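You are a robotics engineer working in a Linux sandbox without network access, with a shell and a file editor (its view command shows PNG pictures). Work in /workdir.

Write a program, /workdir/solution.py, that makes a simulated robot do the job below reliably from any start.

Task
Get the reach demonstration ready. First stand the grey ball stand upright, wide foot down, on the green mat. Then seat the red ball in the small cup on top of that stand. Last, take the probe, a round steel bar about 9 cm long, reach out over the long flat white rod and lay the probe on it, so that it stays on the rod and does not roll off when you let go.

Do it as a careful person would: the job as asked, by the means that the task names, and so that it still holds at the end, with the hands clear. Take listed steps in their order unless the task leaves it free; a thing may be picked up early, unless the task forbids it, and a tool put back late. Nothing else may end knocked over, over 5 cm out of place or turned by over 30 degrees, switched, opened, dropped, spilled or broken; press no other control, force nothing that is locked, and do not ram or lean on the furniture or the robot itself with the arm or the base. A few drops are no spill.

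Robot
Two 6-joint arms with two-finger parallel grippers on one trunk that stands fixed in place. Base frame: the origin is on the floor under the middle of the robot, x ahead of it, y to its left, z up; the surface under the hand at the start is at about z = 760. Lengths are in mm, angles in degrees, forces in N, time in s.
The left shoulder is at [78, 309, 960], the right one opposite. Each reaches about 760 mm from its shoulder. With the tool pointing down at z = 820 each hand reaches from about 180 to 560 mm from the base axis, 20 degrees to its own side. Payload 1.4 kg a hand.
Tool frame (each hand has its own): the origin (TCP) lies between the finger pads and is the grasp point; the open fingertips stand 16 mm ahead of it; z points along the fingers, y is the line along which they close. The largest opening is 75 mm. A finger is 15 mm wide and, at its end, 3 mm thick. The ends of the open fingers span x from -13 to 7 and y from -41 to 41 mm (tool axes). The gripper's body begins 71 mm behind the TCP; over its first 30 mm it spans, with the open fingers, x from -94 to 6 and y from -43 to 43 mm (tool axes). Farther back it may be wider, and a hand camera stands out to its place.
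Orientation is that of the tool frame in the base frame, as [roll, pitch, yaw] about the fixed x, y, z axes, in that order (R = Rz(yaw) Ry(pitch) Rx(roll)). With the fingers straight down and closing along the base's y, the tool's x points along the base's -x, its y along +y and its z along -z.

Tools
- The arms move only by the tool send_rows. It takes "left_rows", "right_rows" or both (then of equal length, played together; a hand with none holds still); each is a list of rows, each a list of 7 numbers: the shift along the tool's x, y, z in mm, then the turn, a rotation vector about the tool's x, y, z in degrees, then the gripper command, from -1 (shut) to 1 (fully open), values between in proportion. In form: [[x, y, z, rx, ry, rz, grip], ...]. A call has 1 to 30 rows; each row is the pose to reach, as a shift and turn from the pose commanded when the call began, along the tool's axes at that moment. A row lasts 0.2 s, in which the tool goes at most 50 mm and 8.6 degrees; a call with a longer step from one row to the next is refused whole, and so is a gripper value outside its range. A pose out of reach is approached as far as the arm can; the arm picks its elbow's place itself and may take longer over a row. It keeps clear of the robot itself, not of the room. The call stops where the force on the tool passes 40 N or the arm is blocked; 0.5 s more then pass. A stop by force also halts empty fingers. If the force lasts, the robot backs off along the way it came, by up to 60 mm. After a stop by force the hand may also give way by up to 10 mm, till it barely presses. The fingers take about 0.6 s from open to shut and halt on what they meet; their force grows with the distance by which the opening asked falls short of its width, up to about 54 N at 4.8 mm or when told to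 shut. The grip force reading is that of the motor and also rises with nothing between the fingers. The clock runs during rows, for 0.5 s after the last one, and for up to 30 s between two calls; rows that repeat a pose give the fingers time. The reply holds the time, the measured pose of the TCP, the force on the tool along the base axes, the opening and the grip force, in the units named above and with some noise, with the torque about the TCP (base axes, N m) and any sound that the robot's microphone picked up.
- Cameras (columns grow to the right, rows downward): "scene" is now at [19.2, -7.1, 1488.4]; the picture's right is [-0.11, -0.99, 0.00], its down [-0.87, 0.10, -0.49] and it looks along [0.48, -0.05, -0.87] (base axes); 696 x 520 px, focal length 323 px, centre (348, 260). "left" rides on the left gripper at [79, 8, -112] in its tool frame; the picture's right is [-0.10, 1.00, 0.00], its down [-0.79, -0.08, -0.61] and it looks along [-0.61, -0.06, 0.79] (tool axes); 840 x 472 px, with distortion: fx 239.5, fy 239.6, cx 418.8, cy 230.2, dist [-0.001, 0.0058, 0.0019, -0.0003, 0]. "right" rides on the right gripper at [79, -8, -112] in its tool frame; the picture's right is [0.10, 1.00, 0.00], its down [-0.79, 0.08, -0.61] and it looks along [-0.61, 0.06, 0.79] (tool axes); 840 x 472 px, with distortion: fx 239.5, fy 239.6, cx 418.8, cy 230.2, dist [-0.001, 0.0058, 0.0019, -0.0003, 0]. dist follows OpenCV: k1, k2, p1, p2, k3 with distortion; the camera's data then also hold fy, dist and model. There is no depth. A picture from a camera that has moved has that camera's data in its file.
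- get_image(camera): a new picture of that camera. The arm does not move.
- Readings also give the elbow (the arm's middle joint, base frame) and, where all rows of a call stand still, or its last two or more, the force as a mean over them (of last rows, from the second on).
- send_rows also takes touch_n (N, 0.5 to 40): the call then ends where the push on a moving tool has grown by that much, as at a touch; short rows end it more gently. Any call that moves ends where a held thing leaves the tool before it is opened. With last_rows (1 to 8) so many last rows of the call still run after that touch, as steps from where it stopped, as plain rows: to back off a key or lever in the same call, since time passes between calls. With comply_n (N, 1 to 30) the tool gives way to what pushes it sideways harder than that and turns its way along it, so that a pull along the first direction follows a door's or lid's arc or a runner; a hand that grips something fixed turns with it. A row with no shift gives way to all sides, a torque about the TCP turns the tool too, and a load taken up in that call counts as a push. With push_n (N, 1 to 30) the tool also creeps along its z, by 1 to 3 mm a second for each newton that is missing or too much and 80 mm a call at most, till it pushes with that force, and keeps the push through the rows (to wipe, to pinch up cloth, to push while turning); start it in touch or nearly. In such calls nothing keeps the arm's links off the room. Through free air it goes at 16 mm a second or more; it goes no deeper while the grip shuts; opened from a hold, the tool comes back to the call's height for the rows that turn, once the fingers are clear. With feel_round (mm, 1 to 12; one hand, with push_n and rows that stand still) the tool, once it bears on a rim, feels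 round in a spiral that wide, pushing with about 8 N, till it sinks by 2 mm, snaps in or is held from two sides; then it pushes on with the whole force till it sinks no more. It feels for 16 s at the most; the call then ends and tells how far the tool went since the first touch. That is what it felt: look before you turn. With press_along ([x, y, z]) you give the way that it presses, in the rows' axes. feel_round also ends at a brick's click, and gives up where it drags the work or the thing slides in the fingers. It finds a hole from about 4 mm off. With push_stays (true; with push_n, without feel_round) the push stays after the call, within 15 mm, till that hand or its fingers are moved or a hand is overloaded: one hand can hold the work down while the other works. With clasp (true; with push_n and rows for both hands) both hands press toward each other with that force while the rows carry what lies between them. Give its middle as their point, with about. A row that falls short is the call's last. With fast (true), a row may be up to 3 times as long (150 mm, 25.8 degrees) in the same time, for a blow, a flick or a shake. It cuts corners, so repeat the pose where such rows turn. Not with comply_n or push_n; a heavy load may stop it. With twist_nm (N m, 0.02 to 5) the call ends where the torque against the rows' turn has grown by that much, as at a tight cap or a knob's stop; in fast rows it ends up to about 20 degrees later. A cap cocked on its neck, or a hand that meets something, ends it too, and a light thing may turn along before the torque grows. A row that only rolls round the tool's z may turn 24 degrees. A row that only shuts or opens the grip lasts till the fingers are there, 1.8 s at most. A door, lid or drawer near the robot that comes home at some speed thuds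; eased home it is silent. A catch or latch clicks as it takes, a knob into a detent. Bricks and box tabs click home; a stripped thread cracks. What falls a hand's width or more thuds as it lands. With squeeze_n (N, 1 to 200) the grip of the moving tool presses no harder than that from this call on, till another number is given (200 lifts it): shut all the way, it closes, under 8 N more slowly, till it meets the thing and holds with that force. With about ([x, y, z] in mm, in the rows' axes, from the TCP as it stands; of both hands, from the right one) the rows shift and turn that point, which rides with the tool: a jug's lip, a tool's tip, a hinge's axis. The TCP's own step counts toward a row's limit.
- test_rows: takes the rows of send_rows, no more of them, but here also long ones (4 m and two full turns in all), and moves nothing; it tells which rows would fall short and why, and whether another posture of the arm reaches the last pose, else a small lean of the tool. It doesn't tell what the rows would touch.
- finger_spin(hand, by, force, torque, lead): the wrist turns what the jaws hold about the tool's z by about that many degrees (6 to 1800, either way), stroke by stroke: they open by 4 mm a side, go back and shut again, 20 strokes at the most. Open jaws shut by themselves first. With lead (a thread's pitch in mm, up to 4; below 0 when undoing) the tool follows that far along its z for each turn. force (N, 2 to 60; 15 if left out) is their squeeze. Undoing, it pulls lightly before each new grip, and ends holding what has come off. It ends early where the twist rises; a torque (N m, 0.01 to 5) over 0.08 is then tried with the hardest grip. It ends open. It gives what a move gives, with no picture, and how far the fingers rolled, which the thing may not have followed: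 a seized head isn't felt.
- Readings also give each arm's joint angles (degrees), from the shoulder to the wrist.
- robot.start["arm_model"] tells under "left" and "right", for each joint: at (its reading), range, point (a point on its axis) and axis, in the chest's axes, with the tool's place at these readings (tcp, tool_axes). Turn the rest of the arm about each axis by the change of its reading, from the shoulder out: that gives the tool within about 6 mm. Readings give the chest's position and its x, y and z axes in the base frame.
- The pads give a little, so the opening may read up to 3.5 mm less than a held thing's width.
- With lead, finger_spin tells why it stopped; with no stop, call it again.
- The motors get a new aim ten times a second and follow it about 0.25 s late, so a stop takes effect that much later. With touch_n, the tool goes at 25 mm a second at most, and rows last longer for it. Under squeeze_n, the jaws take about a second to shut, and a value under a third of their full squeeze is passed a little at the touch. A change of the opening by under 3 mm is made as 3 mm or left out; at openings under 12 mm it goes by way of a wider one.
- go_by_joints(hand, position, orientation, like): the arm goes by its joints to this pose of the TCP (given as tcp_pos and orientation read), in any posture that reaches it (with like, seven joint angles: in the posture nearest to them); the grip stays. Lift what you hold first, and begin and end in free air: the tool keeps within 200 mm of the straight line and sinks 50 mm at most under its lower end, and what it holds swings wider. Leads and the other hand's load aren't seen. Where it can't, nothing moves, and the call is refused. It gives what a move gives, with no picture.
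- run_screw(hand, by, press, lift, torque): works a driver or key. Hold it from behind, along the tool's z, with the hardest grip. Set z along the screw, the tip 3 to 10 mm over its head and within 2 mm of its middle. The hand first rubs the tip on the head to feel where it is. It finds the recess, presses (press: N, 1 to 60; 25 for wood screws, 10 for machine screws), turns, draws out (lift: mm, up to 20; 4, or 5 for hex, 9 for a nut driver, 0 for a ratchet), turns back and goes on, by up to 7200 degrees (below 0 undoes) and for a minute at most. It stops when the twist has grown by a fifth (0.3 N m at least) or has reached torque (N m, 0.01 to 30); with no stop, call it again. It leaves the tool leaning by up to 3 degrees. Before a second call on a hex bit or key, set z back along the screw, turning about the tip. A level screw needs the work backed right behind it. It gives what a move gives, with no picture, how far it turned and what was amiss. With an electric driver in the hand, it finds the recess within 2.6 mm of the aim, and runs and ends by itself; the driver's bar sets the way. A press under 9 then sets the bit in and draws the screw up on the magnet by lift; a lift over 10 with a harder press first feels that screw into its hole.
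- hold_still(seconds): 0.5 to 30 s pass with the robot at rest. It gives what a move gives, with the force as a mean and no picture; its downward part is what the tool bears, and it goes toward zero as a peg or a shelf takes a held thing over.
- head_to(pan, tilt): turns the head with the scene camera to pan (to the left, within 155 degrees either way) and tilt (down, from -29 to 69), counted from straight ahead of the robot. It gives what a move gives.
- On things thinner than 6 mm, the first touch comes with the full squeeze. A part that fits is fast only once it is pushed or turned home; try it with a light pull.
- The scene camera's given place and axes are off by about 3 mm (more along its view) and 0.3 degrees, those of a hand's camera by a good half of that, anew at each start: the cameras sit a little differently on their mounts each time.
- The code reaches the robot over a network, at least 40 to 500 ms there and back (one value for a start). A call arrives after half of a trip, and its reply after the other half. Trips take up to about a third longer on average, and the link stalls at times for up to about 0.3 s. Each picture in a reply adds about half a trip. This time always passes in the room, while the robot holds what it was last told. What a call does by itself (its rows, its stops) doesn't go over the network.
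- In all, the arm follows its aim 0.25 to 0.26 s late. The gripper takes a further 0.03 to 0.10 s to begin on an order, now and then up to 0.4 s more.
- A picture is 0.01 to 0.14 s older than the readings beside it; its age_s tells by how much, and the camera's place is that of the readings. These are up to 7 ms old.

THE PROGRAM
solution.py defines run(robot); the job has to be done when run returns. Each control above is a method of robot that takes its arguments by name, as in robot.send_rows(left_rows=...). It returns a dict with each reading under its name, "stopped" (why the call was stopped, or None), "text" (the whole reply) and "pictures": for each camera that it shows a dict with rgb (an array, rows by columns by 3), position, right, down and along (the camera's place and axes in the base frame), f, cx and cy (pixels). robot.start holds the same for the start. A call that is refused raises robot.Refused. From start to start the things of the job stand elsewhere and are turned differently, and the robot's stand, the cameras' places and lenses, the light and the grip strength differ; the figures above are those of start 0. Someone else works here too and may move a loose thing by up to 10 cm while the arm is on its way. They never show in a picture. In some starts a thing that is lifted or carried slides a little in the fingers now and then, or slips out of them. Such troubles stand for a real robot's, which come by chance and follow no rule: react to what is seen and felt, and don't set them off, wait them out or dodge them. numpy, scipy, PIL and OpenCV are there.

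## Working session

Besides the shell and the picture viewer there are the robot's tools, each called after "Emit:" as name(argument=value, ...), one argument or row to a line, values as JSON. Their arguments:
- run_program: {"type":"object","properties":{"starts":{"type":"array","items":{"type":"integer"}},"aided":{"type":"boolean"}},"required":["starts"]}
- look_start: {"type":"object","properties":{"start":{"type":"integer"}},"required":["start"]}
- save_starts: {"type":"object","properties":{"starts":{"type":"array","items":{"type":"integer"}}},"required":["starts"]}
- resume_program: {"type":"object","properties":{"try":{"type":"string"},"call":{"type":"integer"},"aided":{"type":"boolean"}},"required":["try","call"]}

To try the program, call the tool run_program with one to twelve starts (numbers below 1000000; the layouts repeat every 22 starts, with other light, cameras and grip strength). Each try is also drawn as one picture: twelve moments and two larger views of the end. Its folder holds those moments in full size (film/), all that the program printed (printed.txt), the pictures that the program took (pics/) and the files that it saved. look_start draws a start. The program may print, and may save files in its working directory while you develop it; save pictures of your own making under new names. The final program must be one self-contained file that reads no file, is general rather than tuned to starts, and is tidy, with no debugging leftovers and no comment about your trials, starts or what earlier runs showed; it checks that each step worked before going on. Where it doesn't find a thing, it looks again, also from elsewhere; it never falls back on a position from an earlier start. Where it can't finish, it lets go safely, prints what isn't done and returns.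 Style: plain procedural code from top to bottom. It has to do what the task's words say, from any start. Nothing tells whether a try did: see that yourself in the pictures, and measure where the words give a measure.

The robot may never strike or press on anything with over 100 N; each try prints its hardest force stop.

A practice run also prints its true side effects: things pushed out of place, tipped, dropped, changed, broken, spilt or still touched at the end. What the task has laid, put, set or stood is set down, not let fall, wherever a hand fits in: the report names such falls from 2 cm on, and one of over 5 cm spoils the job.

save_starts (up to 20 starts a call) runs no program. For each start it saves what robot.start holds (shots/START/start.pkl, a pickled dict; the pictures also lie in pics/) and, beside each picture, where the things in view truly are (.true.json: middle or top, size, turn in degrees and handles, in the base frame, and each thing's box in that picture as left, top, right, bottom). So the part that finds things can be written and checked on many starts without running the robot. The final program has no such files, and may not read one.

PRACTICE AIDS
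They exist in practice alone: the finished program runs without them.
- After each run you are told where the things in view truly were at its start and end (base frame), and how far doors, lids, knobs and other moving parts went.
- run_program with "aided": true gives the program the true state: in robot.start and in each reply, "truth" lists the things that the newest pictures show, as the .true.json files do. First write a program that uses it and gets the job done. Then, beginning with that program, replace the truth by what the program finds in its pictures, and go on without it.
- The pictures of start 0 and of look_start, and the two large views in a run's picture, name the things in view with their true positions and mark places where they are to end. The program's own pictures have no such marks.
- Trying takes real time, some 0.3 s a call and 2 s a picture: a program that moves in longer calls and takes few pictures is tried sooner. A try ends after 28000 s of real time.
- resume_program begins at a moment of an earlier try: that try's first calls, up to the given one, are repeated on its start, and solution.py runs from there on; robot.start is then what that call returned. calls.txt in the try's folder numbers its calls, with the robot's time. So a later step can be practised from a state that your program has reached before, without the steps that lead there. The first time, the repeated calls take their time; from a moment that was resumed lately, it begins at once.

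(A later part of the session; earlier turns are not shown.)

```bash
cd /workdir; ls runs | tail -20; grep PEEK runs/019_*/out.txt | head -100
```

```text
017_start37
017_start38
017_start40
017_start42
017_start43
017_start61
018_start44
018_start45
018_start46
018_start47
018_start48
018_start49
018_start50
018_start51
019_start34
019_start47
019_start51
019_start52
019_start53
019_start54
runs/019_start34/out.txt: 127.3 PEEK above [467. 106. 794.] 0 ball [467. 107. 841.] tcp [466.9 109.2 850.  -44.6] 23.0
runs/019_start34/out.txt: 128.9 PEEK down  [467. 106. 794.] 0 ball [466. 107. 835.] tcp [466.  109.3 843.8 -44.6] 23.0
runs/019_start34/out.txt: 128.9 PEEK settl [467. 106. 794.] 0 ball [466. 107. 835.] tcp [466.  109.3 843.8 -44.6] 23.0
runs/019_start34/out.txt: 130.1 PEEK open  [469. 110. 794.] 0 ball [469. 110. 834.] tcp [465.7 109.5 843.3 -44.6] 44.9
runs/019_start34/out.txt: 132.2 PEEK back  [469. 110. 794.] 0 ball [469. 110. 834.] tcp [457.2 117.5 908.4 -44.4] 44.9
runs/019_start47/out.txt: 190.6 PEEK above [516.  35. 794.] 0 ball [569. -54. 775.] tcp [564.1 -51.9 790.1 -30.1] 23.0
runs/019_start47/out.txt: 193.0 PEEK down  [516.  35. 794.] 0 ball [573. -56. 775.] tcp [566.6 -54.  788.5 -30.1] 23.0
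runs/019_start47/out.txt: 196.4 PEEK settl [516.  35. 794.] 0 ball [573. -56. 775.] tcp [568.5 -53.4 788.9 -29.9] 23.0
runs/019_start47/out.txt: 198.2 PEEK open  [516.  35. 794.] 0 ball [573. -56. 775.] tcp [567.5 -52.5 787.2 -29.9] 45.1
runs/019_start47/out.txt: 200.9 PEEK back  [516.  35. 794.] 0 ball [573. -56. 775.] tcp [532.6 -31.3 840.3 -29.8] 45.1
runs/019_start47/out.txt: 254.2 PEEK above [516.  35. 794.] 0 ball [515.  35. 841.] tcp [511.5  36.4 850.5  30.1] 23.0
runs/019_start47/out.txt: 257.4 PEEK down  [516.  35. 794.] 0 ball [515.  35. 835.] tcp [511.7  35.4 844.5  30.1] 23.0
runs/019_start47/out.txt: 257.4 PEEK settl [516.  35. 794.] 0 ball [515.  35. 835.] tcp [511.7  35.4 844.5  30.1] 23.0
runs/019_start47/out.txt: 259.7 PEEK open  [516.  35. 794.] 0 ball [516.  35. 834.] tcp [511.3  35.1 840.8  30. ] 45.1
runs/019_start47/out.txt: 262.4 PEEK back  [516.  35. 794.] 0 ball [516.  35. 834.] tcp [483.6  19.5 897.6  30.1] 45.1
runs/019_start51/out.txt: 164.2 PEEK above [510. 164. 794.] 0 ball [510. 163. 840.] tcp [508.8 159.1 846.9 -44.8] 23.2
runs/019_start51/out.txt: 165.9 PEEK down  [510. 164. 794.] 0 ball [509. 163. 837.] tcp [508.2 159.1 843.8 -44.8] 23.2
runs/019_start51/out.txt: 168.4 PEEK settl [512. 162. 794.] 0 ball [512. 162. 837.] tcp [510.3 157.9 843.5 -44.9] 23.2
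runs/019_start51/out.txt: 169.9 PEEK open  [520. 168. 794.] 0 ball [519. 168. 834.] tcp [511.  156.7 843.6 -45.1] 45.0
runs/019_start51/out.txt: 172.0 PEEK back  [517. 167. 794.] 0 ball [517. 167. 834.] tcp [492.6 173.4 905.3 -45. ] 45.0
runs/019_start52/out.txt: 127.5 PEEK above [568. 253. 794.] 0 ball [567. 254. 841.] tcp [559.1 254.8 848.6 -15.1] 23.1
runs/019_start52/out.txt: 129.3 PEEK down  [568. 253. 794.] 0 ball [567. 254. 837.] tcp [558.8 256.2 843.8 -14.7] 23.1
runs/019_start52/out.txt: 131.8 PEEK settl [569. 253. 794.] 0 ball [567. 254. 836.] tcp [559.2 256.6 843.9 -14.6] 23.1
runs/019_start52/out.txt: 133.0 PEEK open  [568. 247. 794.] 0 ball [568. 247. 834.] tcp [559.6 256.5 843.9 -14.8] 45.1
runs/019_start52/out.txt: 135.2 PEEK back  [568. 247. 794.] 0 ball [568. 247. 834.] tcp [531.3 263.9 903.4 -14.4] 45.1
runs/019_start53/out.txt: 210.1 PEEK above [467.  56. 794.] 0 ball [466.  56. 842.] tcp [462.6  53.  850.4  29.6] 23.1
runs/019_start53/out.txt: 213.0 PEEK down  [467.  56. 794.] 0 ball [466.  56. 836.] tcp [463.2  52.6 843.7  29.5] 23.1
runs/019_start53/out.txt: 213.0 PEEK settl [467.  56. 794.] 0 ball [466.  56. 836.] tcp [463.2  52.6 843.7  29.5] 23.1
runs/019_start53/out.txt: 215.2 PEEK open  [467.  56. 794.] 0 ball [467.  56. 834.] tcp [463.5  52.5 842.9  29.5] 45.1
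runs/019_start53/out.txt: 217.8 PEEK back  [467.  56. 794.] 0 ball [467.  56. 834.] tcp [438.2  38.6 902.4  29.8] 45.1
runs/019_start54/out.txt: 162.7 PEEK above [545. 147. 794.] 0 ball [544. 148. 840.] tcp [546.7 151.4 846.9 -29.7] 23.0
runs/019_start54/out.txt: 165.1 PEEK down  [545. 147. 794.] 0 ball [544. 148. 836.] tcp [546.7 150.7 842.6 -29.8] 23.0
runs/019_start54/out.txt: 168.0 PEEK settl [545. 146. 794.] 0 ball [545. 147. 836.] tcp [547.2 150.  842.4 -29.5] 23.0
runs/019_start54/out.txt: 169.4 PEEK open  [542. 137. 794.] 0 ball [542. 138. 835.] tcp [549.  149.6 842.4 -29.5] 45.2
runs/019_start54/out.txt: 171.7 PEEK back  [542. 137. 794.] 0 ball [542. 137. 834.] tcp [533.8 159.4 905.7 -29.2] 45.2
```

```bash
cd /workdir/dev; cat src/p1_head.py src/p6_job.py
```

```text
"""Set up the reach demonstration: stand on the mat, ball in its cup, probe on the rod.

The scene camera finds the things roughly. The arms' readings are off by millimetres and
degrees, so every hand picture is first fitted to the mat's edges and grid, which tells where
the hand truly is, and the thing is then measured in that same picture.

Lengths are in mm and angles in degrees. A pose is [x, y, z, yaw, pitch, roll] of the TCP: all
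angles 0 is fingers down with the hand camera on the robot's side, and pitch points them ahead.
"""
import cv2
import numpy as np
from scipy import ndimage
from scipy.spatial.transform import Rotation

# The things
TABLE_Z = 760.0
MAT_Z = TABLE_Z + 3
MAT_HALF = np.array([225.0, 151.0])
GRID_PITCH = 10.04
GRID_PHASE = np.array([0.5, 0.0])
FOOT_R, COLUMN_R, STAND_H = 26.0, 12.0, 62.0
BALL_R = 12.5
SEAT_H = STAND_H + 8.7
PROBE_R, PROBE_HALF = 8.0, 44.0
ROD_HALF, ROD_FLOOR_Z, ROD_TOP_Z = 227.0, TABLE_Z + 4, TABLE_Z + 8

# The robot
SIDE = {"left": 1, "right": -1}
PLATE_HALF = np.array([195.0, 510.0])
SHOULDER_Z = 960.0
UPPER_ARM, FOREARM, FOREARM_BEND = 264.0, 252.24, 13.76
WRIST_LINK = 74.0
WRIST_TO_TCP = np.array([44.0, 0.0, 166.3])
FINGERS_DOWN = np.diag([-1.0, 1.0, -1.0])
JOINT_LOW = np.array([-145.0, -85.0, FOREARM_BEND, -88.0, -88.0, -118.0])
JOINT_HIGH = np.array([145.0, 115.0, 175.0, 88.0, 88.0, 118.0])
JOINT_FRICTION = np.array([0.22, 0.75, 0.35, 0.2, 0.3, 0.22])
FULL_OPENING = 75.0
TIP_AHEAD = 16.0
TIP_CORNER = np.array([6.5, 39.3, TIP_AHEAD])

# The hand's shape in the tool's axes: corners for masking it in its own pictures, spheres for keeping it clear
FINGER_HULL = np.array([[8, 0, 17], [-9, 0, 17], [8, 5, 17], [8, 20, -35], [5, 27, -62], [-60, 27, -72],
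                        [-60, 0, -72], [7, 0, -62]])
BODY_HULL = np.array([[5, -62, -62], [5, 62, -62], [0, -35, -150], [0, 35, -150]])
FINGER_SPHERES = [[-1, 3, 8, 9], [-10, 10, -25, 17], [-20, 18, -58, 22]]
HAND_SPHERES = [[85, 0, -118, 26], [35, 0, -130, 16], [-20, -25, -85, 26], [-20, 25, -85, 26], [-65, -18, -88, 30],
                [-65, 18, -88, 30], [-44, 0, -130, 36], [-44, 0, -175, 42], [-95, 0, -180, 38], [-44, 0, -235, 45]]

# The way of working
TUCKED_REACH, TUCKED_Z = 240.0, 1000.0
HOVER = 90.0
CELL, TALLEST = 8.0, 175.0
ROUNDS = 14
STEPS = {"stand on the mat": ["stand"], "ball in the cup": ["stand", "ball"], "probe on the rod": ["probe", "rod"]}

# For each grip: the opening before it, the thing's width, how far the fingertips dip below the gripped
# point, how exact the hand has to be, how often it may look on its way in, how far it lifts the thing
# at least, how far it presses on in setting it down, and how far it then opens.
STAND_GRIP = dict(opening=75, width=24, dip=16, tolerance=3.0, looks=5, lift=18, press=4, release=51)
BALL_GRIP = dict(opening=55, width=25, dip=9, tolerance=2.2, looks=5, lift=18, press=0, release=20)
PROBE_GRIP = dict(opening=40, width=16, dip=9, tolerance=3.0, looks=2, lift=28, press=3, release=7)


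# ---------------------------------------------------------------- geometry

def turn(axis, degrees):
    """Rotation matrix, or an array of them, about the axis "x", "y" or "z"."""
    angle = np.radians(np.asarray(degrees, float))
    k = "xyz".index(axis)
    i, j = (k + 1) % 3, (k + 2) % 3
    m = np.zeros(angle.shape + (3, 3))
    m[..., k, k] = 1
    m[..., i, i] = m[..., j, j] = np.cos(angle)
    m[..., j, i] = np.sin(angle)
    m[..., i, j] = -np.sin(angle)
    return m


def wrap(degrees, period=360.0):
    """The same angle, brought into the period round zero."""
    return (degrees + period / 2) % period - period / 2


def bearing(vector):
    """Direction of a vector's level part, counted from the base's x."""
    return np.degrees(np.arctan2(vector[..., 1], vector[..., 0]))


def toward(degrees):
    """Level unit vector in that direction."""
    return turn("z", degrees)[..., 0]


def length(vector):
    """Length of a vector, or of each in an array."""
    return np.linalg.norm(vector, axis=-1)


def from_segment(points, start, end):
    """Distance of points from the line between start and end."""
    span, offset = end - start, points - start
    share = np.clip((offset * span).sum(-1) / ((span * span).sum(-1) + 1e-9), 0, 1)
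    return length(offset - share[..., None] * span)


def tool_axes(pose):
    """The tool's axes, as columns, at a pose or an array of poses."""
    return turn("z", pose[..., 3]) @ turn("x", pose[..., 5]) @ turn("y", -pose[..., 4]) @ FINGERS_DOWN


def pose_from(place, axes):
    """The pose that has this place and these tool axes."""
    yaw, roll, pitch = Rotation.from_matrix(axes @ FINGERS_DOWN).as_euler("ZXY", degrees=True)
    return np.r_[place, yaw, -pitch, roll]


def shifted(pose, shift):
    """The pose, or poses, moved without turning."""
    moved = np.array(pose, float)
    moved[..., :3] += shift
    return moved


def arm_base(hand):
    """Where the arm's first axis passes the shoulder's height."""
    return np.array([60.0, 300.0 * SIDE[hand], SHOULDER_Z])


def forward(hand, joints):
    """TCP, tool axes and the axis of each of the six joints."""
    links = [(arm_base(hand), "z", 0), ([20, 0, 0], "y", 0), ([0, 0, UPPER_ARM], "y", -90),
             ([245, 0, 60], "y", -90), ([0, 0, -WRIST_LINK], "x", 0), ([0, 0, 0], "z", 0)]
    place, frame, axes = np.zeros(joints.shape[:-1] + (3,)), np.eye(3), []
    for k, (link, axis, zero) in enumerate(links):
        place = place + frame @ np.array(link, float)
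        frame = frame @ turn(axis, joints[..., k] + zero)
        axes.append(frame[..., "xyz".index(axis)])
    frame = frame @ FINGERS_DOWN
    return place + frame @ WRIST_TO_TCP, frame, np.stack(axes, -2)


def inverse(hand, place, axes):
    """Joint angles with the elbow up. Out of reach, the elbow comes out beyond its limit."""
    wrist = place - axes @ WRIST_TO_TCP - arm_base(hand)
    heading = bearing(wrist)
    m = turn("z", -heading) @ axes @ FINGERS_DOWN
    lean = np.arctan2(m[..., 0, 2], m[..., 2, 2])
    sideways = -np.arcsin(np.clip(m[..., 1, 2], -1, 1))
    spin = np.arctan2(m[..., 1, 0], m[..., 1, 1])
    out = length(wrist[..., :2]) - 20 + WRIST_LINK * np.sin(lean)
    up = wrist[..., 2] + WRIST_LINK * np.cos(lean)
    span = np.hypot(out, up)
    bend = np.arccos(np.clip((span ** 2 - UPPER_ARM ** 2 - FOREARM ** 2) / (2 * UPPER_ARM * FOREARM), -1, 1))
    shoulder = np.arctan2(out, up) - np.arctan2(FOREARM * np.sin(bend), UPPER_ARM + FOREARM * np.cos(bend))
    elbow = bend + np.radians(FOREARM_BEND)
    joints = np.degrees(np.stack([shoulder, elbow, lean - shoulder - elbow + np.pi, sideways, spin], -1))
    joints[..., 1] -= np.maximum(span - UPPER_ARM - FOREARM, 0)
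    return np.concatenate([heading[..., None], joints], -1)


def joint_room(joints):
    """Degrees left to the nearest joint limit; the elbow has to stay well bent."""
    room = np.minimum(joints - JOINT_LOW, JOINT_HIGH - joints)
    room[..., 2] = (room[..., 2] - 8) / 3
    return room.min(-1)


# ---------------------------------------------------------------- looking round

def scene_view(robot, pan):
    """Turn the head to that heading and take a scene picture."""
    robot.head_to(pan=float(pan), tilt=58.0)
    return take_picture(robot, "scene")


def park(arms, heading, apart=60):
    """Tuck the arms in, each to its own side of that heading."""
    for arm in arms:
        withdraw(arm)
        swing(arm, heading + apart * SIDE[arm["hand"]])


def locate_mat(robot, arms):
    """Turn the head to the mat and get the arms out of its view. Gives the mat."""
    pan = robot.start["head pan, tilt"][0]
    for offset in (0, 50, -50, 100, -100):
        mat = find_mat(scene_view(robot, np.clip(pan + offset, -150, 150)))
        for apart in (60, 80):
            if mat is not None:
                park(arms, bearing(mat["centre"]), apart)
                mat = find_mat(scene_view(robot, bearing(mat["centre"])))
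            if mat is not None and mat["whole"]:
                return mat
    return None


def overlook(arm, heading, reach, pitch=20):
    """Hold the hand well above the table, looking out along that heading."""
    reach_out(arm, np.r_[arm_base(arm["hand"])[:2] + reach * toward(heading)[:2], TUCKED_Z - 40, heading, pitch, 0])


def calibrate(arm, mat):
    """Find the camera's place on the hand, then the arm's error. Tells whether the mat could be fitted.

    A fingertip counts as found once two pictures agree on it.
    """
    hand, sightings, tips = arm["hand"], [], {}
    near_end = mat["centre"] - MAT_HALF[0] * toward(bearing(mat["centre"])) - arm_base(hand)
    for reach, offset in combinations((220, 300, 380), (50, 35, 20, 5, -10)):
        overlook(arm, bearing(near_end) + offset * SIDE[hand], reach)
        view = take_picture(arm["robot"], hand)
        for side in (1, -1):
            way = fingertip(arm, view, side)
            if way is not None:
                tips.update({side: (way + earlier) / 2 for earlier in sightings if length(way - earlier) < 0.004})
                sightings.append(way)
        if len(tips) == 2:
            arm["mount"] = find_mount(arm, view, tips)
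            break
    for offset in (0, 12, -12):
        overlook(arm, bearing(near_end) + offset, min(length(near_end[:2]), 420))
        if look(arm, mat)["fitted"]:
            return True
    return False


def seat_of(stand):
    """Where the ball's centre is when it sits in the cup."""
    return stand["top"] + [0, 0, SEAT_H - STAND_H]


def seated_ball(view, stand):
    """The ball, if it sits in the stand's cup: it is seen at the seat and it hides the cup."""
    seat = seat_of(stand)
    r, g, b = cv2.split(cv2.blur(view["rgb"], (3, 3)))
    hidden = sample(r - 1.4 * np.maximum(g, b), project(view, stand["top"])) > 0
    for centre in red_balls(view):
        if hidden and length(on_plane(view, project(view, centre), seat[2]) - seat) < 8:
            return {"centre": seat, "seated": True}
    return None


def note_things(scene, view, arms):
    """Add to the scene whatever this view shows that is still missing. Tells whether all is found."""
    mat = scene["mat"]
    middle = mat["centre"] * [0.75, 0.75, 1]
    scene["stand"] = scene["stand"] or find_stand(view, mat, middle, 350)
    if scene["stand"]:
        scene["ball"] = scene["ball"] or seated_ball(view, scene["stand"])
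    scene["ball"] = scene["ball"] or find_ball(view, mat, middle, 450)
    scene["rod"] = scene["rod"] or find_rod(view, middle)
    if scene["rod"]:
        scene["probe"] = scene["probe"] or laid_probe(view, scene["rod"])
    scene["probe"] = scene["probe"] or find_probe(mask_arms(arms, view), mat, middle, 450)
    return all(scene.values())


def survey(robot, arms, mat):
    """Find the things with the scene camera and, where it doesn't show one, with the hands' cameras."""
    heading = bearing(mat["centre"])
    park(arms, heading)
    view = scene_view(robot, heading)
    now = find_mat(view)
    if now and now["whole"] and length(now["centre"] - mat["centre"]) + 4 * abs(wrap(now["yaw"] - mat["yaw"], 180)) > 6:
        mat = now
    scene = {"view": view, "mat": mat, "stand": None, "ball": None, "probe": None, "rod": None}
    found = note_things(scene, view, arms)
    for offset, reach, pitch in ((0, 240, 0), (-35, 360, 20), (45, 240, 0), (-55, 240, 0), (10, 400, 25)):
        for arm in arms:
            if not found:
                overlook(arm, heading + offset * SIDE[arm["hand"]], reach, pitch)
                found = note_things(scene, look(arm, mat), [other for other in arms if other is not arm])
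                park([arm], heading)
    return scene


def lies_on(rod, probe):
    """Whether the probe lies along the rod, between its rims and its ends."""
    along, across = np.abs(in_frame(rod, probe["centre"]))
    return along < ROD_HALF - PROBE_HALF + 5 and across < 13 and abs(wrap(probe["yaw"] - rod["yaw"], 180)) < 15


def lies_beside(rod, probe):
    """Whether the probe lies so near the rod's side that the fingers would shut on the rim too."""
    along, across = np.abs(in_frame(rod, probe["centre"]))
    return along < ROD_HALF + 15 and 22 < across < 45 and abs(wrap(probe["yaw"] - rod["yaw"], 180)) < 45


def steps_left(scene):
    """The steps that the scene doesn't show as done, in their order."""
    stand, ball, probe, rod = (scene[name] for name in ("stand", "ball", "probe", "rod"))
    seated = ball and "seated" in ball
    done = [stand and inside_mat(scene["mat"], stand["foot"]) > FOOT_R + (0 if seated else 14),
            seated,
            probe and rod and lies_on(rod, probe)]
    return [step for step, is_done in zip(STEPS, done) if not is_done]


# ---------------------------------------------------------------- taking and putting

def holds_anything(arm):
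    """Whether the fingers were told to shut and have halted on something."""
    return arm["grip"] == -1 and arm["width"] > 5


def holds(arm, grip):
    """Whether the fingers have halted at about the width of the thing that this grip is for."""
    return holds_anything(arm) and -7 < arm["width"] - grip["width"] < 3


def close_in(arm, mat, thing, pose, grip, find):
    """Bring the open fingers round a thing, measuring it anew on the way. Gives the thing as last seen."""
    if not reach_out(arm, drawn_back(pose, HOVER)) or not set_opening(arm, grip["opening"]):
        return None
    for distance, allowed in ((45, 25), (0, 12), (0, 7), (0, 7), (0, 7))[:grip["looks"]]:
        seen = find(look(arm, mat), mat, thing["centre"], 30)
        if seen is None or length(seen["centre"] - thing["centre"]) > allowed:
            return None
        skew = wrap(seen.get("yaw", 0) - thing.get("yaw", 0), 180)
        if abs(skew) > allowed:
            return None
        thing, pose = seen, grip_pose(seen["centre"], pose[3:] + [skew, 0, 0], grip)
        if length(true_pose(arm)[:3] - pose[:3]) < grip["tolerance"]:
            break
        if length(true_pose(arm)[:3] - pose[:3]) > 10 and not move(arm, drawn_back(pose, distance), pace=8.0):
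            return None
        settle(arm, drawn_back(pose, distance), 0.6 * grip["tolerance"] + distance / 30)
    return thing


def pick_up(arm, mat, thing, pose, grip, find):
    """Close in on a thing and grip it. Gives the thing as last seen, if the fingers hold it."""
    thing = close_in(arm, mat, thing, pose, grip, find)
    if thing is None:
        return None
    set_opening(arm, 0)
    arm["taken_at"] = true_pose(arm)
    if holds(arm, grip):
        return thing
    set_opening(arm, grip["opening"])
    return None


def in_hand(arm, points):
    """Points in the tool's axes."""
    pose = true_pose(arm)
    return (points - pose[:3]) @ tool_axes(pose)


def put_down(arm, pose, grip):
    """Lower the held thing till it bears lightly at that pose, and let go."""
    above, below = shifted(pose, [0, 0, 7]), shifted(pose, [0, 0, -grip["press"]])
    if length(true_pose(arm)[:3] - above[:3]) > 5:
        move(arm, above, pace=6.0)
    settle(arm, above, 2)
    move(arm, below, pace=3.0)
    settle(arm, below, grip["press"] + 1.5, tries=2)
    set_opening(arm, grip["width"] + grip["release"])


def put_back(arm, room, pose, grip, load):
    """Return what the hand still holds to where it was taken."""
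    if holds_anything(arm):
        carry(arm, room, shifted(pose, [0, 0, grip["lift"]]), grip, load)
        put_down(arm, pose, grip)


def spot_for_stand(scene, room):
    """A bare spot on the mat within easy reach that leaves the way to the ball and the probe free."""
    mat, foot = scene["mat"], scene["stand"]["foot"]
    spots = mat["centre"] + square(MAT_HALF[0], 10) @ turn("z", mat["yaw"]).T
    spots = spots[inside_mat(mat, spots) >= FOOT_R + 24]
    cost = length(spots - foot) / 150 + np.maximum(70 - room_at(room, spots), 0) / 5
    if scene["probe"]:
        cost += np.maximum(220 - length(spots - scene["probe"]["centre"]), 0) / 25
    ball = np.r_[(scene["ball"] or mat)["centre"][:2], MAT_Z]
    cost += np.maximum(min(length(ball - foot), 70) - from_segment(ball, foot, spots), 0) / 10
    by_hand = []
    for hand in SIDE:
        base = arm_base(hand)
        wrist = ball + 170 * toward(bearing(base - ball))
        far = sum(np.maximum(length((place - base)[..., :2]) - 440, 0) ** 2 for place in (ball, spots))
        by_hand.append(far / 10000 + np.maximum(120 - from_segment(spots, ball, wrist), 0) / 12)
    return spots[np.argmin(cost + np.min(by_hand, 0))]


# ---------------------------------------------------------------- the three steps

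def place_stand(arms, scene):
    """One attempt at standing the stand on the mat."""
    mat, stand = scene["mat"], scene["stand"]
    room = map_room(scene, "stand")
    spot = spot_for_stand(scene, room)
    takes = grip_pose(stand["centre"], combinations(range(-180, 180, 15), range(0, 50, 5), [0]), STAND_GRIP)
    puts = shifted(takes, spot - stand["foot"])
    arm, take, put = choose(arms, room, takes, puts, STAND_GRIP, 1000 * np.abs(takes[:, None, 4] - puts[:, 4]))
    stand = arm and pick_up(arm, mat, stand, take, STAND_GRIP, find_stand)
    if not stand:
        return
    take = true_pose(arm)
    load = [[*in_hand(arm, stand["foot"] + [0, 0, 8] + 18 * toward(angle)), 8] for angle in range(0, 360, 60)]
    put = np.r_[take[:3] + spot - stand["foot"], put[3], take[4:]]
    if carry(arm, room, shifted(put, [0, 0, 12]), STAND_GRIP, load) and holds(arm, STAND_GRIP):
        look(arm, mat)
        put_down(arm, put, STAND_GRIP)
    else:
        put_back(arm, room, take, STAND_GRIP, load)


def held_ball(arm, view, hold):
    """The centre of the ball, which may have slid along the fingers from where it was gripped."""
    pose = true_pose(arm)
    slides = combinations([0], np.arange(-3, 3.1, 0.5), np.arange(-5, 10.1, 0.5))
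    centres = pose[:3] + (hold + slides) @ tool_axes(pose).T
    across = np.linalg.svd([centres.mean(0) - view["eye"]])[2][1:]
    ring, runs = (toward(np.arange(0, 360, 10) + ahead)[:, :2] @ across for ahead in (0, 90))
    r, g, _ = cv2.split(view["rgb"])
    outlines = centres[:, None] + BALL_R * ring
    match = sum(edge_match(view, slopes(image, 1.0), outlines, runs, 0.1) for image in (r - g, np.sqrt(g)))
    return centres[match.argmax()]


def ball_over_cup(arm, mat, stand, hold):
    """Bring the held ball to just above the cup. Gives the pose at which it is seated."""
    for gap in (10, 7, 7, 7):
        view = look(arm, mat)
        stand, ball = find_stand(view, mat, stand["foot"], 15), held_ball(arm, view, hold)
        if stand is None or not holds(arm, BALL_GRIP):
            return None
        shift = seat_of(stand) - ball
        put = shifted(true_pose(arm), shift)
        if length(shift[:2]) < 1.8 and shift[2] > -11:
            break
        above = shifted(put, [0, 0, gap])
        if length(true_pose(arm)[:3] - above[:3]) > 8 and not move(arm, above, pace=5.0):
            return None
        settle(arm, above, 1.5)
    return put


def seat_ball(arms, scene):
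    """One attempt at seating the ball in the cup."""
    mat, stand, ball = scene["mat"], scene["stand"], scene["ball"]
    room = map_room(scene, "ball")
    angles = combinations(range(-180, 180, 15), range(0, 50, 5), [0])
    takes, puts = grip_pose(ball["centre"], angles, BALL_GRIP), grip_pose(seat_of(stand), angles, BALL_GRIP)
    arm, take, put = choose(arms, room, takes, puts, BALL_GRIP, 0)
    ball = arm and pick_up(arm, mat, ball, take, BALL_GRIP, find_ball)
    if not ball:
        return
    take = true_pose(arm)
    hold = in_hand(arm, ball["centre"]) * [1, 0, 1]
    load = [[*hold, BALL_R]]
    arrived = carry(arm, room, shifted(put, [0, 0, 28]), BALL_GRIP, load)
    put = ball_over_cup(arm, mat, stand, hold) if arrived else None
    if put is not None:
        put_down(arm, put, BALL_GRIP)
    else:
        put_back(arm, room, take, BALL_GRIP, load)


def probe_over_rod(arm, mat, rod, put, hold):
    """Bring the held probe to just above the rod and in line with it. Gives the pose at which it lies there."""
    for allowed in (20, 8):
        view = look(arm, mat)
        over = put[:3] + tool_axes(put) @ hold
        rims = find_rims(view, over - 35 * toward(put[3]), rod["yaw"])
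        if rims is None or abs(in_frame(rims, over)[1]) > allowed or not holds(arm, PROBE_GRIP):
            return None
        put = np.r_[put[:3], put[3] + wrap(rims["yaw"] - put[3], 180), put[4:]]
        put[:2] = (rims["centre"] + in_frame(rims, over)[0] * toward(rims["yaw"]) - tool_axes(put) @ hold)[:2]
        if not move(arm, shifted(put, [0, 0, 15]), pace=6.0):
            return None
        settle(arm, shifted(put, [0, 0, 15]), 2)
    return put


def roll_clear(arm, mat, probe, rod, pose):
    """Roll the probe away from the rod's side, with a fingertip that passes just over the rim."""
    if close_in(arm, mat, probe, pose, dict(PROBE_GRIP, dip=-2, tolerance=2.0), find_probe):
        across = np.sign(in_frame(rod, probe["centre"])[1]) * toward(rod["yaw"] + 90)
        way = toward(probe["yaw"] + 90)
        move(arm, shifted(true_pose(arm), 40 * np.sign(way @ across) * way), pace=3.0)


def lay_probe(arms, scene):
    """One attempt at laying the probe on the rod."""
    mat, probe, rod = scene["mat"], scene["probe"], scene["rod"]
    room = map_room(scene, "probe")
    pitches, both_ways = range(-20, 50, 5), np.array([0, 180])
    takes = grip_pose(probe["centre"], combinations(probe["yaw"] + both_ways, pitches, range(-24, 25, 4)), PROBE_GRIP)
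    options = combinations(range(-120, 121, 30), rod["yaw"] + both_ways, pitches, [0])
    places = np.r_[rod["centre"][:2], ROD_FLOOR_Z + PROBE_R] + options[:, :1] * toward(rod["yaw"])
    puts = grip_pose(places, options[:, 1:], PROBE_GRIP)
    extra = 1000 * np.abs(takes[:, None, 4] - puts[:, 4]) + (options[:, 0] / 100) ** 2
    arm, take, put = choose(arms, room, takes, puts, PROBE_GRIP, extra)
    if arm and lies_beside(rod, probe):
        roll_clear(arm, mat, probe, rod, take)
        return
    probe = arm and pick_up(arm, mat, probe, take, PROBE_GRIP, find_probe)
    if not probe:
        return
    take = true_pose(arm)
    hold = in_hand(arm, probe["centre"]) * [1, 0, 1]
    load = [[*in_hand(arm, probe["centre"] + along * toward(probe["yaw"])), PROBE_R] for along in (-38, 38)]
    put[4] = take[4]
    put[2] = ROD_FLOOR_Z + PROBE_R - (tool_axes(put) @ hold)[2]
    arrived = carry(arm, room, shifted(put, [0, 0, 28]), PROBE_GRIP, load)
    put = probe_over_rod(arm, mat, rod, put, hold) if arrived else None
    if put is not None:
        put_down(arm, put, PROBE_GRIP)
    else:
        put_back(arm, room, take, PROBE_GRIP, load)


def let_go(arm):
    """Lower whatever the hand still holds till it bears, open, and draw the hand clear."""
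    if holds_anything(arm):
        pose = true_pose(arm)
        move(arm, np.r_[pose[:2], arm["taken_at"][2], pose[3:]], pace=6.0)
        set_opening(arm, FULL_OPENING)
    withdraw(arm)


def run(robot):
    """Look at the scene and attempt the first step that it shows undone, till none is left."""
    arms = [new_arm(robot, hand) for hand in SIDE]
    ready, left, blind = [], list(STEPS), 0
    try:
        mat = locate_mat(robot, arms)
        if mat is None:
            print("Nothing is done: the green mat was not found.")
            return
        for arm in arms:
            if calibrate(arm, mat):
                ready.append(arm)
            park([arm], bearing(mat["centre"]))
        for attempt in range(ROUNDS + 1):
            scene = survey(robot, arms, mat)
            mat, left = scene["mat"], steps_left(scene)
            if not left or attempt == ROUNDS:
                break
            missing = [thing for thing in STEPS[left[0]] if not scene[thing]]
            blind = blind + 1 if missing else 0
            if blind == 2:
                print("Not found:", ", ".join(missing))
                break
            if missing:
                continue
            if left[0] == "stand on the mat":
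                place_stand(ready, scene)
            elif left[0] == "ball in the cup":
                seat_ball(ready, scene)
            else:
                lay_probe(ready, scene)
    except robot.Refused as refusal:
        print("The robot refused a call:", refusal)
        for arm in arms:
            let_go(arm)
    print("Not done: " + ", ".join(left) if left else "Done: " + ", ".join(STEPS))
```

```bash
cd /workdir/dev; cat src/p4_move.py src/p5_plan.py
```

```text
# ---------------------------------------------------------------- moving

def between(hand, start, end, shares):
    """Poses at these shares of the way from one pose to another, swinging round the arm's base."""
    base, ends = arm_base(hand), []
    for pose in (start, end):
        out = pose[..., :2] - base[:2]
        ends.append(np.stack([length(out), bearing(out), pose[..., 2], wrap(pose[..., 3] - bearing(out)),
                              pose[..., 4], pose[..., 5]], -1)[..., None, :])
    blend = ends[0] + np.asarray(shares)[:, None] * (ends[1] - ends[0])
    reach, heading, z, yaw, pitch, roll = np.moveaxis(blend, -1, 0)
    place = base + reach[..., None] * toward(heading)
    return np.stack([place[..., 0], place[..., 1], z, yaw + heading, pitch, roll], -1)


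def drawn_back(pose, distance):
    """The pose moved back along its fingers."""
    return shifted(pose, -distance * tool_axes(pose)[..., 2])


def tucked(hand, heading):
    """The pose, high up and near the arm's base, in which it can swing round freely."""
    place = arm_base(hand) + TUCKED_REACH * toward(heading)
    return np.stack([place[..., 0], place[..., 1], 0 * heading + TUCKED_Z, heading, 0 * heading, 0 * heading], -1)


def tucked_for(hand, pose):
    """The tucked pose from which the arm reaches straight out to this one."""
    return tucked(hand, bearing(pose[..., :3] - arm_base(hand)))


def drive(arm, commands):
    """Send rows that command these joint angles in turn. Tells whether the arm went unhindered."""
    hand, rows_at = arm["hand"], [arm["command"]]
    for command in commands:
        (here, there), axes, _ = forward(hand, np.array([rows_at[-1], command]))
        angle = np.degrees(Rotation.from_matrix(axes[0].T @ axes[1]).magnitude())
        rows_at += list(np.linspace(rows_at[-1], command, 2 + int(max(length(there - here) / 46, angle / 8)))[1:])
    for first in range(0, len(rows_at) - 1, 30):
        part = np.array(rows_at[first:first + 31])
        place, axes, _ = forward(hand, part)
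        turns = Rotation.from_matrix(axes[0].T @ axes[1:]).as_rotvec(degrees=True)
        rows = np.c_[(place[1:] - place[0]) @ axes[0], turns, np.full(len(turns), arm["grip"])]
        reply = arm["robot"].send_rows(**{hand + "_rows": rows.tolist()})
        read(arm, reply)
        arm["command"] = arm["joints"] if reply["stopped"] else part[-1]
        if reply["stopped"]:
            return False
    return True


def move(arm, *poses, pace=30.0):
    """Go through these true poses at up to pace mm a row, each joint led by as much as its friction takes."""
    path = [true_pose(arm)]
    for pose in poses:
        steps = max(length(pose[:3] - path[-1][:3]) / pace, length(wrap(pose[3:] - path[-1][3:])) / 6)
        shares = (1 - np.cos(np.linspace(0, np.pi, 3 + int(1.5 * steps))[1:])) / 2
        path += list(between(arm["hand"], path[-1], pose, shares))
    joints = joints_for(arm, np.array(path))
    if joint_room(joints[1:]).min() < min(joint_room(joints[0]), 0) - 2:
        return False
    lead, commands = arm["command"] - arm["joints"], []
    for before, after in zip(joints, joints[1:]):
        lead = np.clip(lead + 5 * (after - before), -JOINT_FRICTION, JOINT_FRICTION)
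        commands.append(after + lead)
    return drive(arm, commands)


def settle(arm, pose, tolerance, tries=6):
    """Nudge the soft joints till the hand is that near the true pose. Tells whether it got there."""
    goal = joints_for(arm, pose)
    for _ in range(tries):
        if length(true_pose(arm)[:3] - pose[:3]) < tolerance:
            break
        way = np.sign(goal - arm["joints"])
        lead = np.clip(way * (arm["command"] - arm["joints"]), 0.8 * JOINT_FRICTION, 2.5 * JOINT_FRICTION)
        command = np.where(np.abs(goal - arm["joints"]) > 0.07, goal + way * lead, arm["command"])
        if not drive(arm, np.linspace(arm["command"], command, 4)[1:]):
            return False
    return length(true_pose(arm)[:3] - pose[:3]) < tolerance


def set_opening(arm, opening):
    """Open or shut the fingers where the hand is."""
    arm["grip"] = 2 * opening / FULL_OPENING - 1
    return drive(arm, [arm["command"]])


def swing(arm, heading):
    """Go by the joints to the tucked pose at that heading, or by rows where the robot finds no way."""
    robot, hand, side = arm["robot"], arm["hand"], SIDE[arm["hand"]]
    pose = tucked(hand, np.clip(heading, JOINT_LOW[0] + 10, JOINT_HIGH[0] - 10))
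    joints = inverse(hand, pose[:3], tool_axes(pose))
    like = [-side * joints[0], joints[1], 0, joints[2], joints[3], 90 + side * joints[4], side * joints[5]]
    orientation = Rotation.from_matrix(tool_axes(pose)).as_euler("xyz", degrees=True)
    try:
        reply = robot.go_by_joints(hand=hand, position=pose[:3].tolist(), orientation=orientation.tolist(),
                                   like=[float(angle) for angle in like])
    except robot.Refused:
        drive(arm, [joints])
    else:
        read(arm, reply)
        arm["command"] = arm["joints"] if reply["stopped"] else joints


def reach_out(arm, pose):
    """From a tucked pose, go to a true pose over the table."""
    swing(arm, bearing(pose[:3] - arm_base(arm["hand"])))
    return move(arm, pose, pace=40.0)


def withdraw(arm):
    """Draw the hand back along its fingers, then up and in to its tucked pose."""
    pose = true_pose(arm)
    if pose[2] < TUCKED_Z - 70:
        move(arm, drawn_back(pose, np.clip(TABLE_Z + 150 - pose[2], 10, HOVER)), pace=20.0)
        move(arm, tucked_for(arm["hand"], pose), pace=40.0)
    if arm["grip"] < 1:
        set_opening(arm, FULL_OPENING)


# ---------------------------------------------------------------- keeping clear

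def shapes(scene):
    """The things found, as round-ended bars: name, two ends and radius."""
    stand, ball, probe, rod = (scene[name] for name in ("stand", "ball", "probe", "rod"))
    bars = []
    if stand:
        bars += [("stand", [stand["foot"], stand["top"]], COLUMN_R + 3), ("stand", 2 * [stand["foot"]], FOOT_R)]
    if ball:
        bars += [("ball", 2 * [ball["centre"]], BALL_R + 2)]
    for name, bar, half, radius in (("probe", probe, PROBE_HALF, PROBE_R + 3), ("rod", rod, ROD_HALF, 26)):
        if bar:
            bars += [(name, bar["centre"] + np.outer([-half, half], toward(bar["yaw"])), radius)]
    return bars


def clutter(view, known):
    """For each pixel that shows neither table, mat nor a known shape, how tall the thing may be; elsewhere -1.

    Specks and narrow black patches are flat marks, and wide black patches are low things like a keyboard.
    """
    rgb = view["rgb"]
    busy = ndimage.gaussian_filter(np.hypot(*slopes(rgb[..., 0], 0.8)), 1.5) > 0.05
    green = cv2.morphologyEx(view["green"].astype(np.uint8), cv2.MORPH_CLOSE, np.ones((3, 3), np.uint8))
    busy &= cv2.dilate(green, np.ones((7, 7), np.uint8)) == 0
    filled = (((rgb.min(2) < 0.55) | busy) & (green == 0)).astype(np.uint8)
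    for _, ends, radius in known:
        paint(filled, view, ends, radius, 0)
    filled = cv2.morphologyEx(filled, cv2.MORPH_OPEN, np.ones((3, 3), np.uint8))
    filled = cv2.morphologyEx(filled, cv2.MORPH_CLOSE, np.ones((5, 5), np.uint8))
    count, labels = cv2.connectedComponents(filled)
    depth = ndimage.distance_transform_edt(filled)
    half_width = np.array(ndimage.maximum(depth, labels, np.arange(count)))
    black = np.array(ndimage.median(rgb.max(2), labels * (depth > half_width[labels] / 2), np.arange(count))) < 0.27
    height = np.where(black, np.where(half_width > 14, 45, 0), np.where(half_width > 4.5, TALLEST, 0))
    return np.where(filled, height[labels], -1)


def map_room(scene, taken):
    """For each cell of the space over the table, its distance from anything but the rod and the thing taken.

    A column of cells counts as filled as far up as the scene picture shows clutter through it.
    """
    corner = np.r_[0.6 * scene["mat"]["centre"][:2] - 600, TABLE_Z]
    cells = corner + CELL * np.moveaxis(np.indices((150, 150, 32)), 0, -1)
    columns, rows = np.moveaxis(np.round(project(scene["view"], cells)), -1, 0)
    heights = ndimage.map_coordinates(clutter(scene["view"], shapes(scene)), [rows, columns], order=0, cval=-1)
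    solid = np.cumprod(cells[..., 2] <= TABLE_Z + heights, -1) > 0
    for name, ends, radius in shapes(scene):
        if name not in (taken, "rod"):
            solid |= from_segment(cells, *ends) < radius
    return {"corner": corner, "distance": CELL * ndimage.distance_transform_edt(~solid)}


def room_at(room, points):
    """How far these points are from the nearest thing in the map."""
    cells = np.clip(np.round((points - room["corner"]) / CELL).astype(int), 0, np.array(room["distance"].shape) - 1)
    return room["distance"][cells[..., 0], cells[..., 1], cells[..., 2]]


def crowding(room, poses, opening, load=()):
    """A cost for how near the hand, and what it carries, come to the table and to other things.

    Both are given as spheres in the tool's axes; only fingers and load may come near the table.
    """
    fingers = [[x, side * (opening / 2 + y), z, radius] for side in (1, -1) for x, y, z, radius in FINGER_SPHERES]
    spheres = np.array(HAND_SPHERES + fingers + list(load), float)
    centres = poses[..., None, :3] + spheres[:, :3] @ np.swapaxes(tool_axes(poses), -1, -2)
    gaps = room_at(room, centres)
    body = slice(len(HAND_SPHERES))
    gaps[..., body] = np.minimum(gaps[..., body], centres[..., body, 2] - TABLE_Z + 10)
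    margin = np.where(np.arange(len(spheres)) < len(HAND_SPHERES), 30, 16)
    return (np.maximum(1 - (gaps - spheres[:, 3]) / margin, 0) ** 2).sum(-1) * 10


def effort(arm, room, poses, opening):
    """A cost for reaching out to each of these poses; infinite where the joints don't allow it.

    Poses that were tried before cost more, so that a second attempt comes from another side.
    """
    hand, hover = arm["hand"], drawn_back(poses, HOVER)
    way = np.concatenate([between(hand, tucked_for(hand, hover), hover, [0.5, 0.75, 1]),
                          between(hand, hover, poses, [0.5, 1])], -2)
    joints = joints_for(arm, np.concatenate([way, shifted(poses, [0, 0, 25])[..., None, :]], -2))
    slack = joint_room(joints).min(-1)
    strain = (np.maximum(12 - slack, 0) / 5) ** 2 + (joints[..., -1, 5] / 90) ** 2
    lean = (poses[..., 4] / 25) ** 2 + (poses[..., 5] / 8) ** 2
    tried = sum((length(poses[..., :3] - pose[:3]) < 20) & (length(wrap(poses[..., 3:] - pose[3:])) < 14)
                for pose in arm["tried"])
    return np.where(slack > 3, crowding(room, way, opening).max(-1) + strain + lean + 2 * tried, np.inf)


def combinations(*ranges):
    """Every combination of one value from each range, as rows."""
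    return np.stack(np.meshgrid(*ranges, indexing="ij"), -1).reshape(-1, len(ranges)).astype(float)


def grip_pose(point, angles, grip):
    """Poses at these angles with the point between the pads and the lowest fingertip at the grip's dip."""
    axes = tool_axes(np.concatenate([0 * angles, angles], -1))
    corners = combinations([-8, 7], np.array([-1, 1]) * ((grip["opening"] + grip["width"]) / 4 + 2), [TIP_AHEAD])
    back = (grip["dip"] + (axes[..., 2, :] @ corners.T).min(-1)) / axes[..., 2, 2]
    return np.concatenate([point - back[..., None] * axes[..., 2], angles], -1)


def choose(arms, room, takes, puts, grip, extra):
    """The arm and the poses for taking and for putting that cost least, with an extra cost for each pair."""
    best = (np.inf, None, None, None)
    for arm in arms:
        cost = effort(arm, room, takes, grip["opening"])[:, None] + extra
        cost = cost + effort(arm, room, puts, grip["width"] + grip["release"])
        cost += (wrap(takes[:, None, 3] - puts[:, 3]) / 120) ** 2
        take, put = np.unravel_index(cost.argmin(), cost.shape)
        if cost[take, put] < best[0]:
            best = (cost[take, put], arm, takes[take].copy(), puts[put].copy())
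    if best[1]:
        best[1]["tried"] += best[2:]
    return best[1:]


def carry(arm, room, goal, grip, load):
    """Lift what the hand holds and take it to that pose by the lowest way that is clear."""
    hand, start, routes = arm["hand"], true_pose(arm), []
    near = between(hand, start, goal, [max(1 - 70 / (length(goal[:2] - start[:2]) + 1), 0)])[0]
    for lift in (grip["lift"], 45, 85, 150):
        low = start[2] + lift
        route = [start, np.r_[start[:2], low, start[3:]]]
        if goal[2] > low + 20:
            route += [np.r_[near[:2], z, near[3:]] for z in (low, goal[2])]
        route = np.array(route + [np.r_[goal[:2], max(low, goal[2]), goal[3:]], goal])
        way = between(hand, route[1:-1], route[2:], np.linspace(0, 1, 16))
        cost = crowding(room, way, arm["width"], load).max() + lift / 25
        routes.append((cost + 100 * max(-joint_room(joints_for(arm, way)).min(), 0), route))
    route = min(routes, key=lambda item: item[0])[1]
    return move(arm, route[1], pace=8.0) and move(arm, *route[2:], pace=16.0)
```

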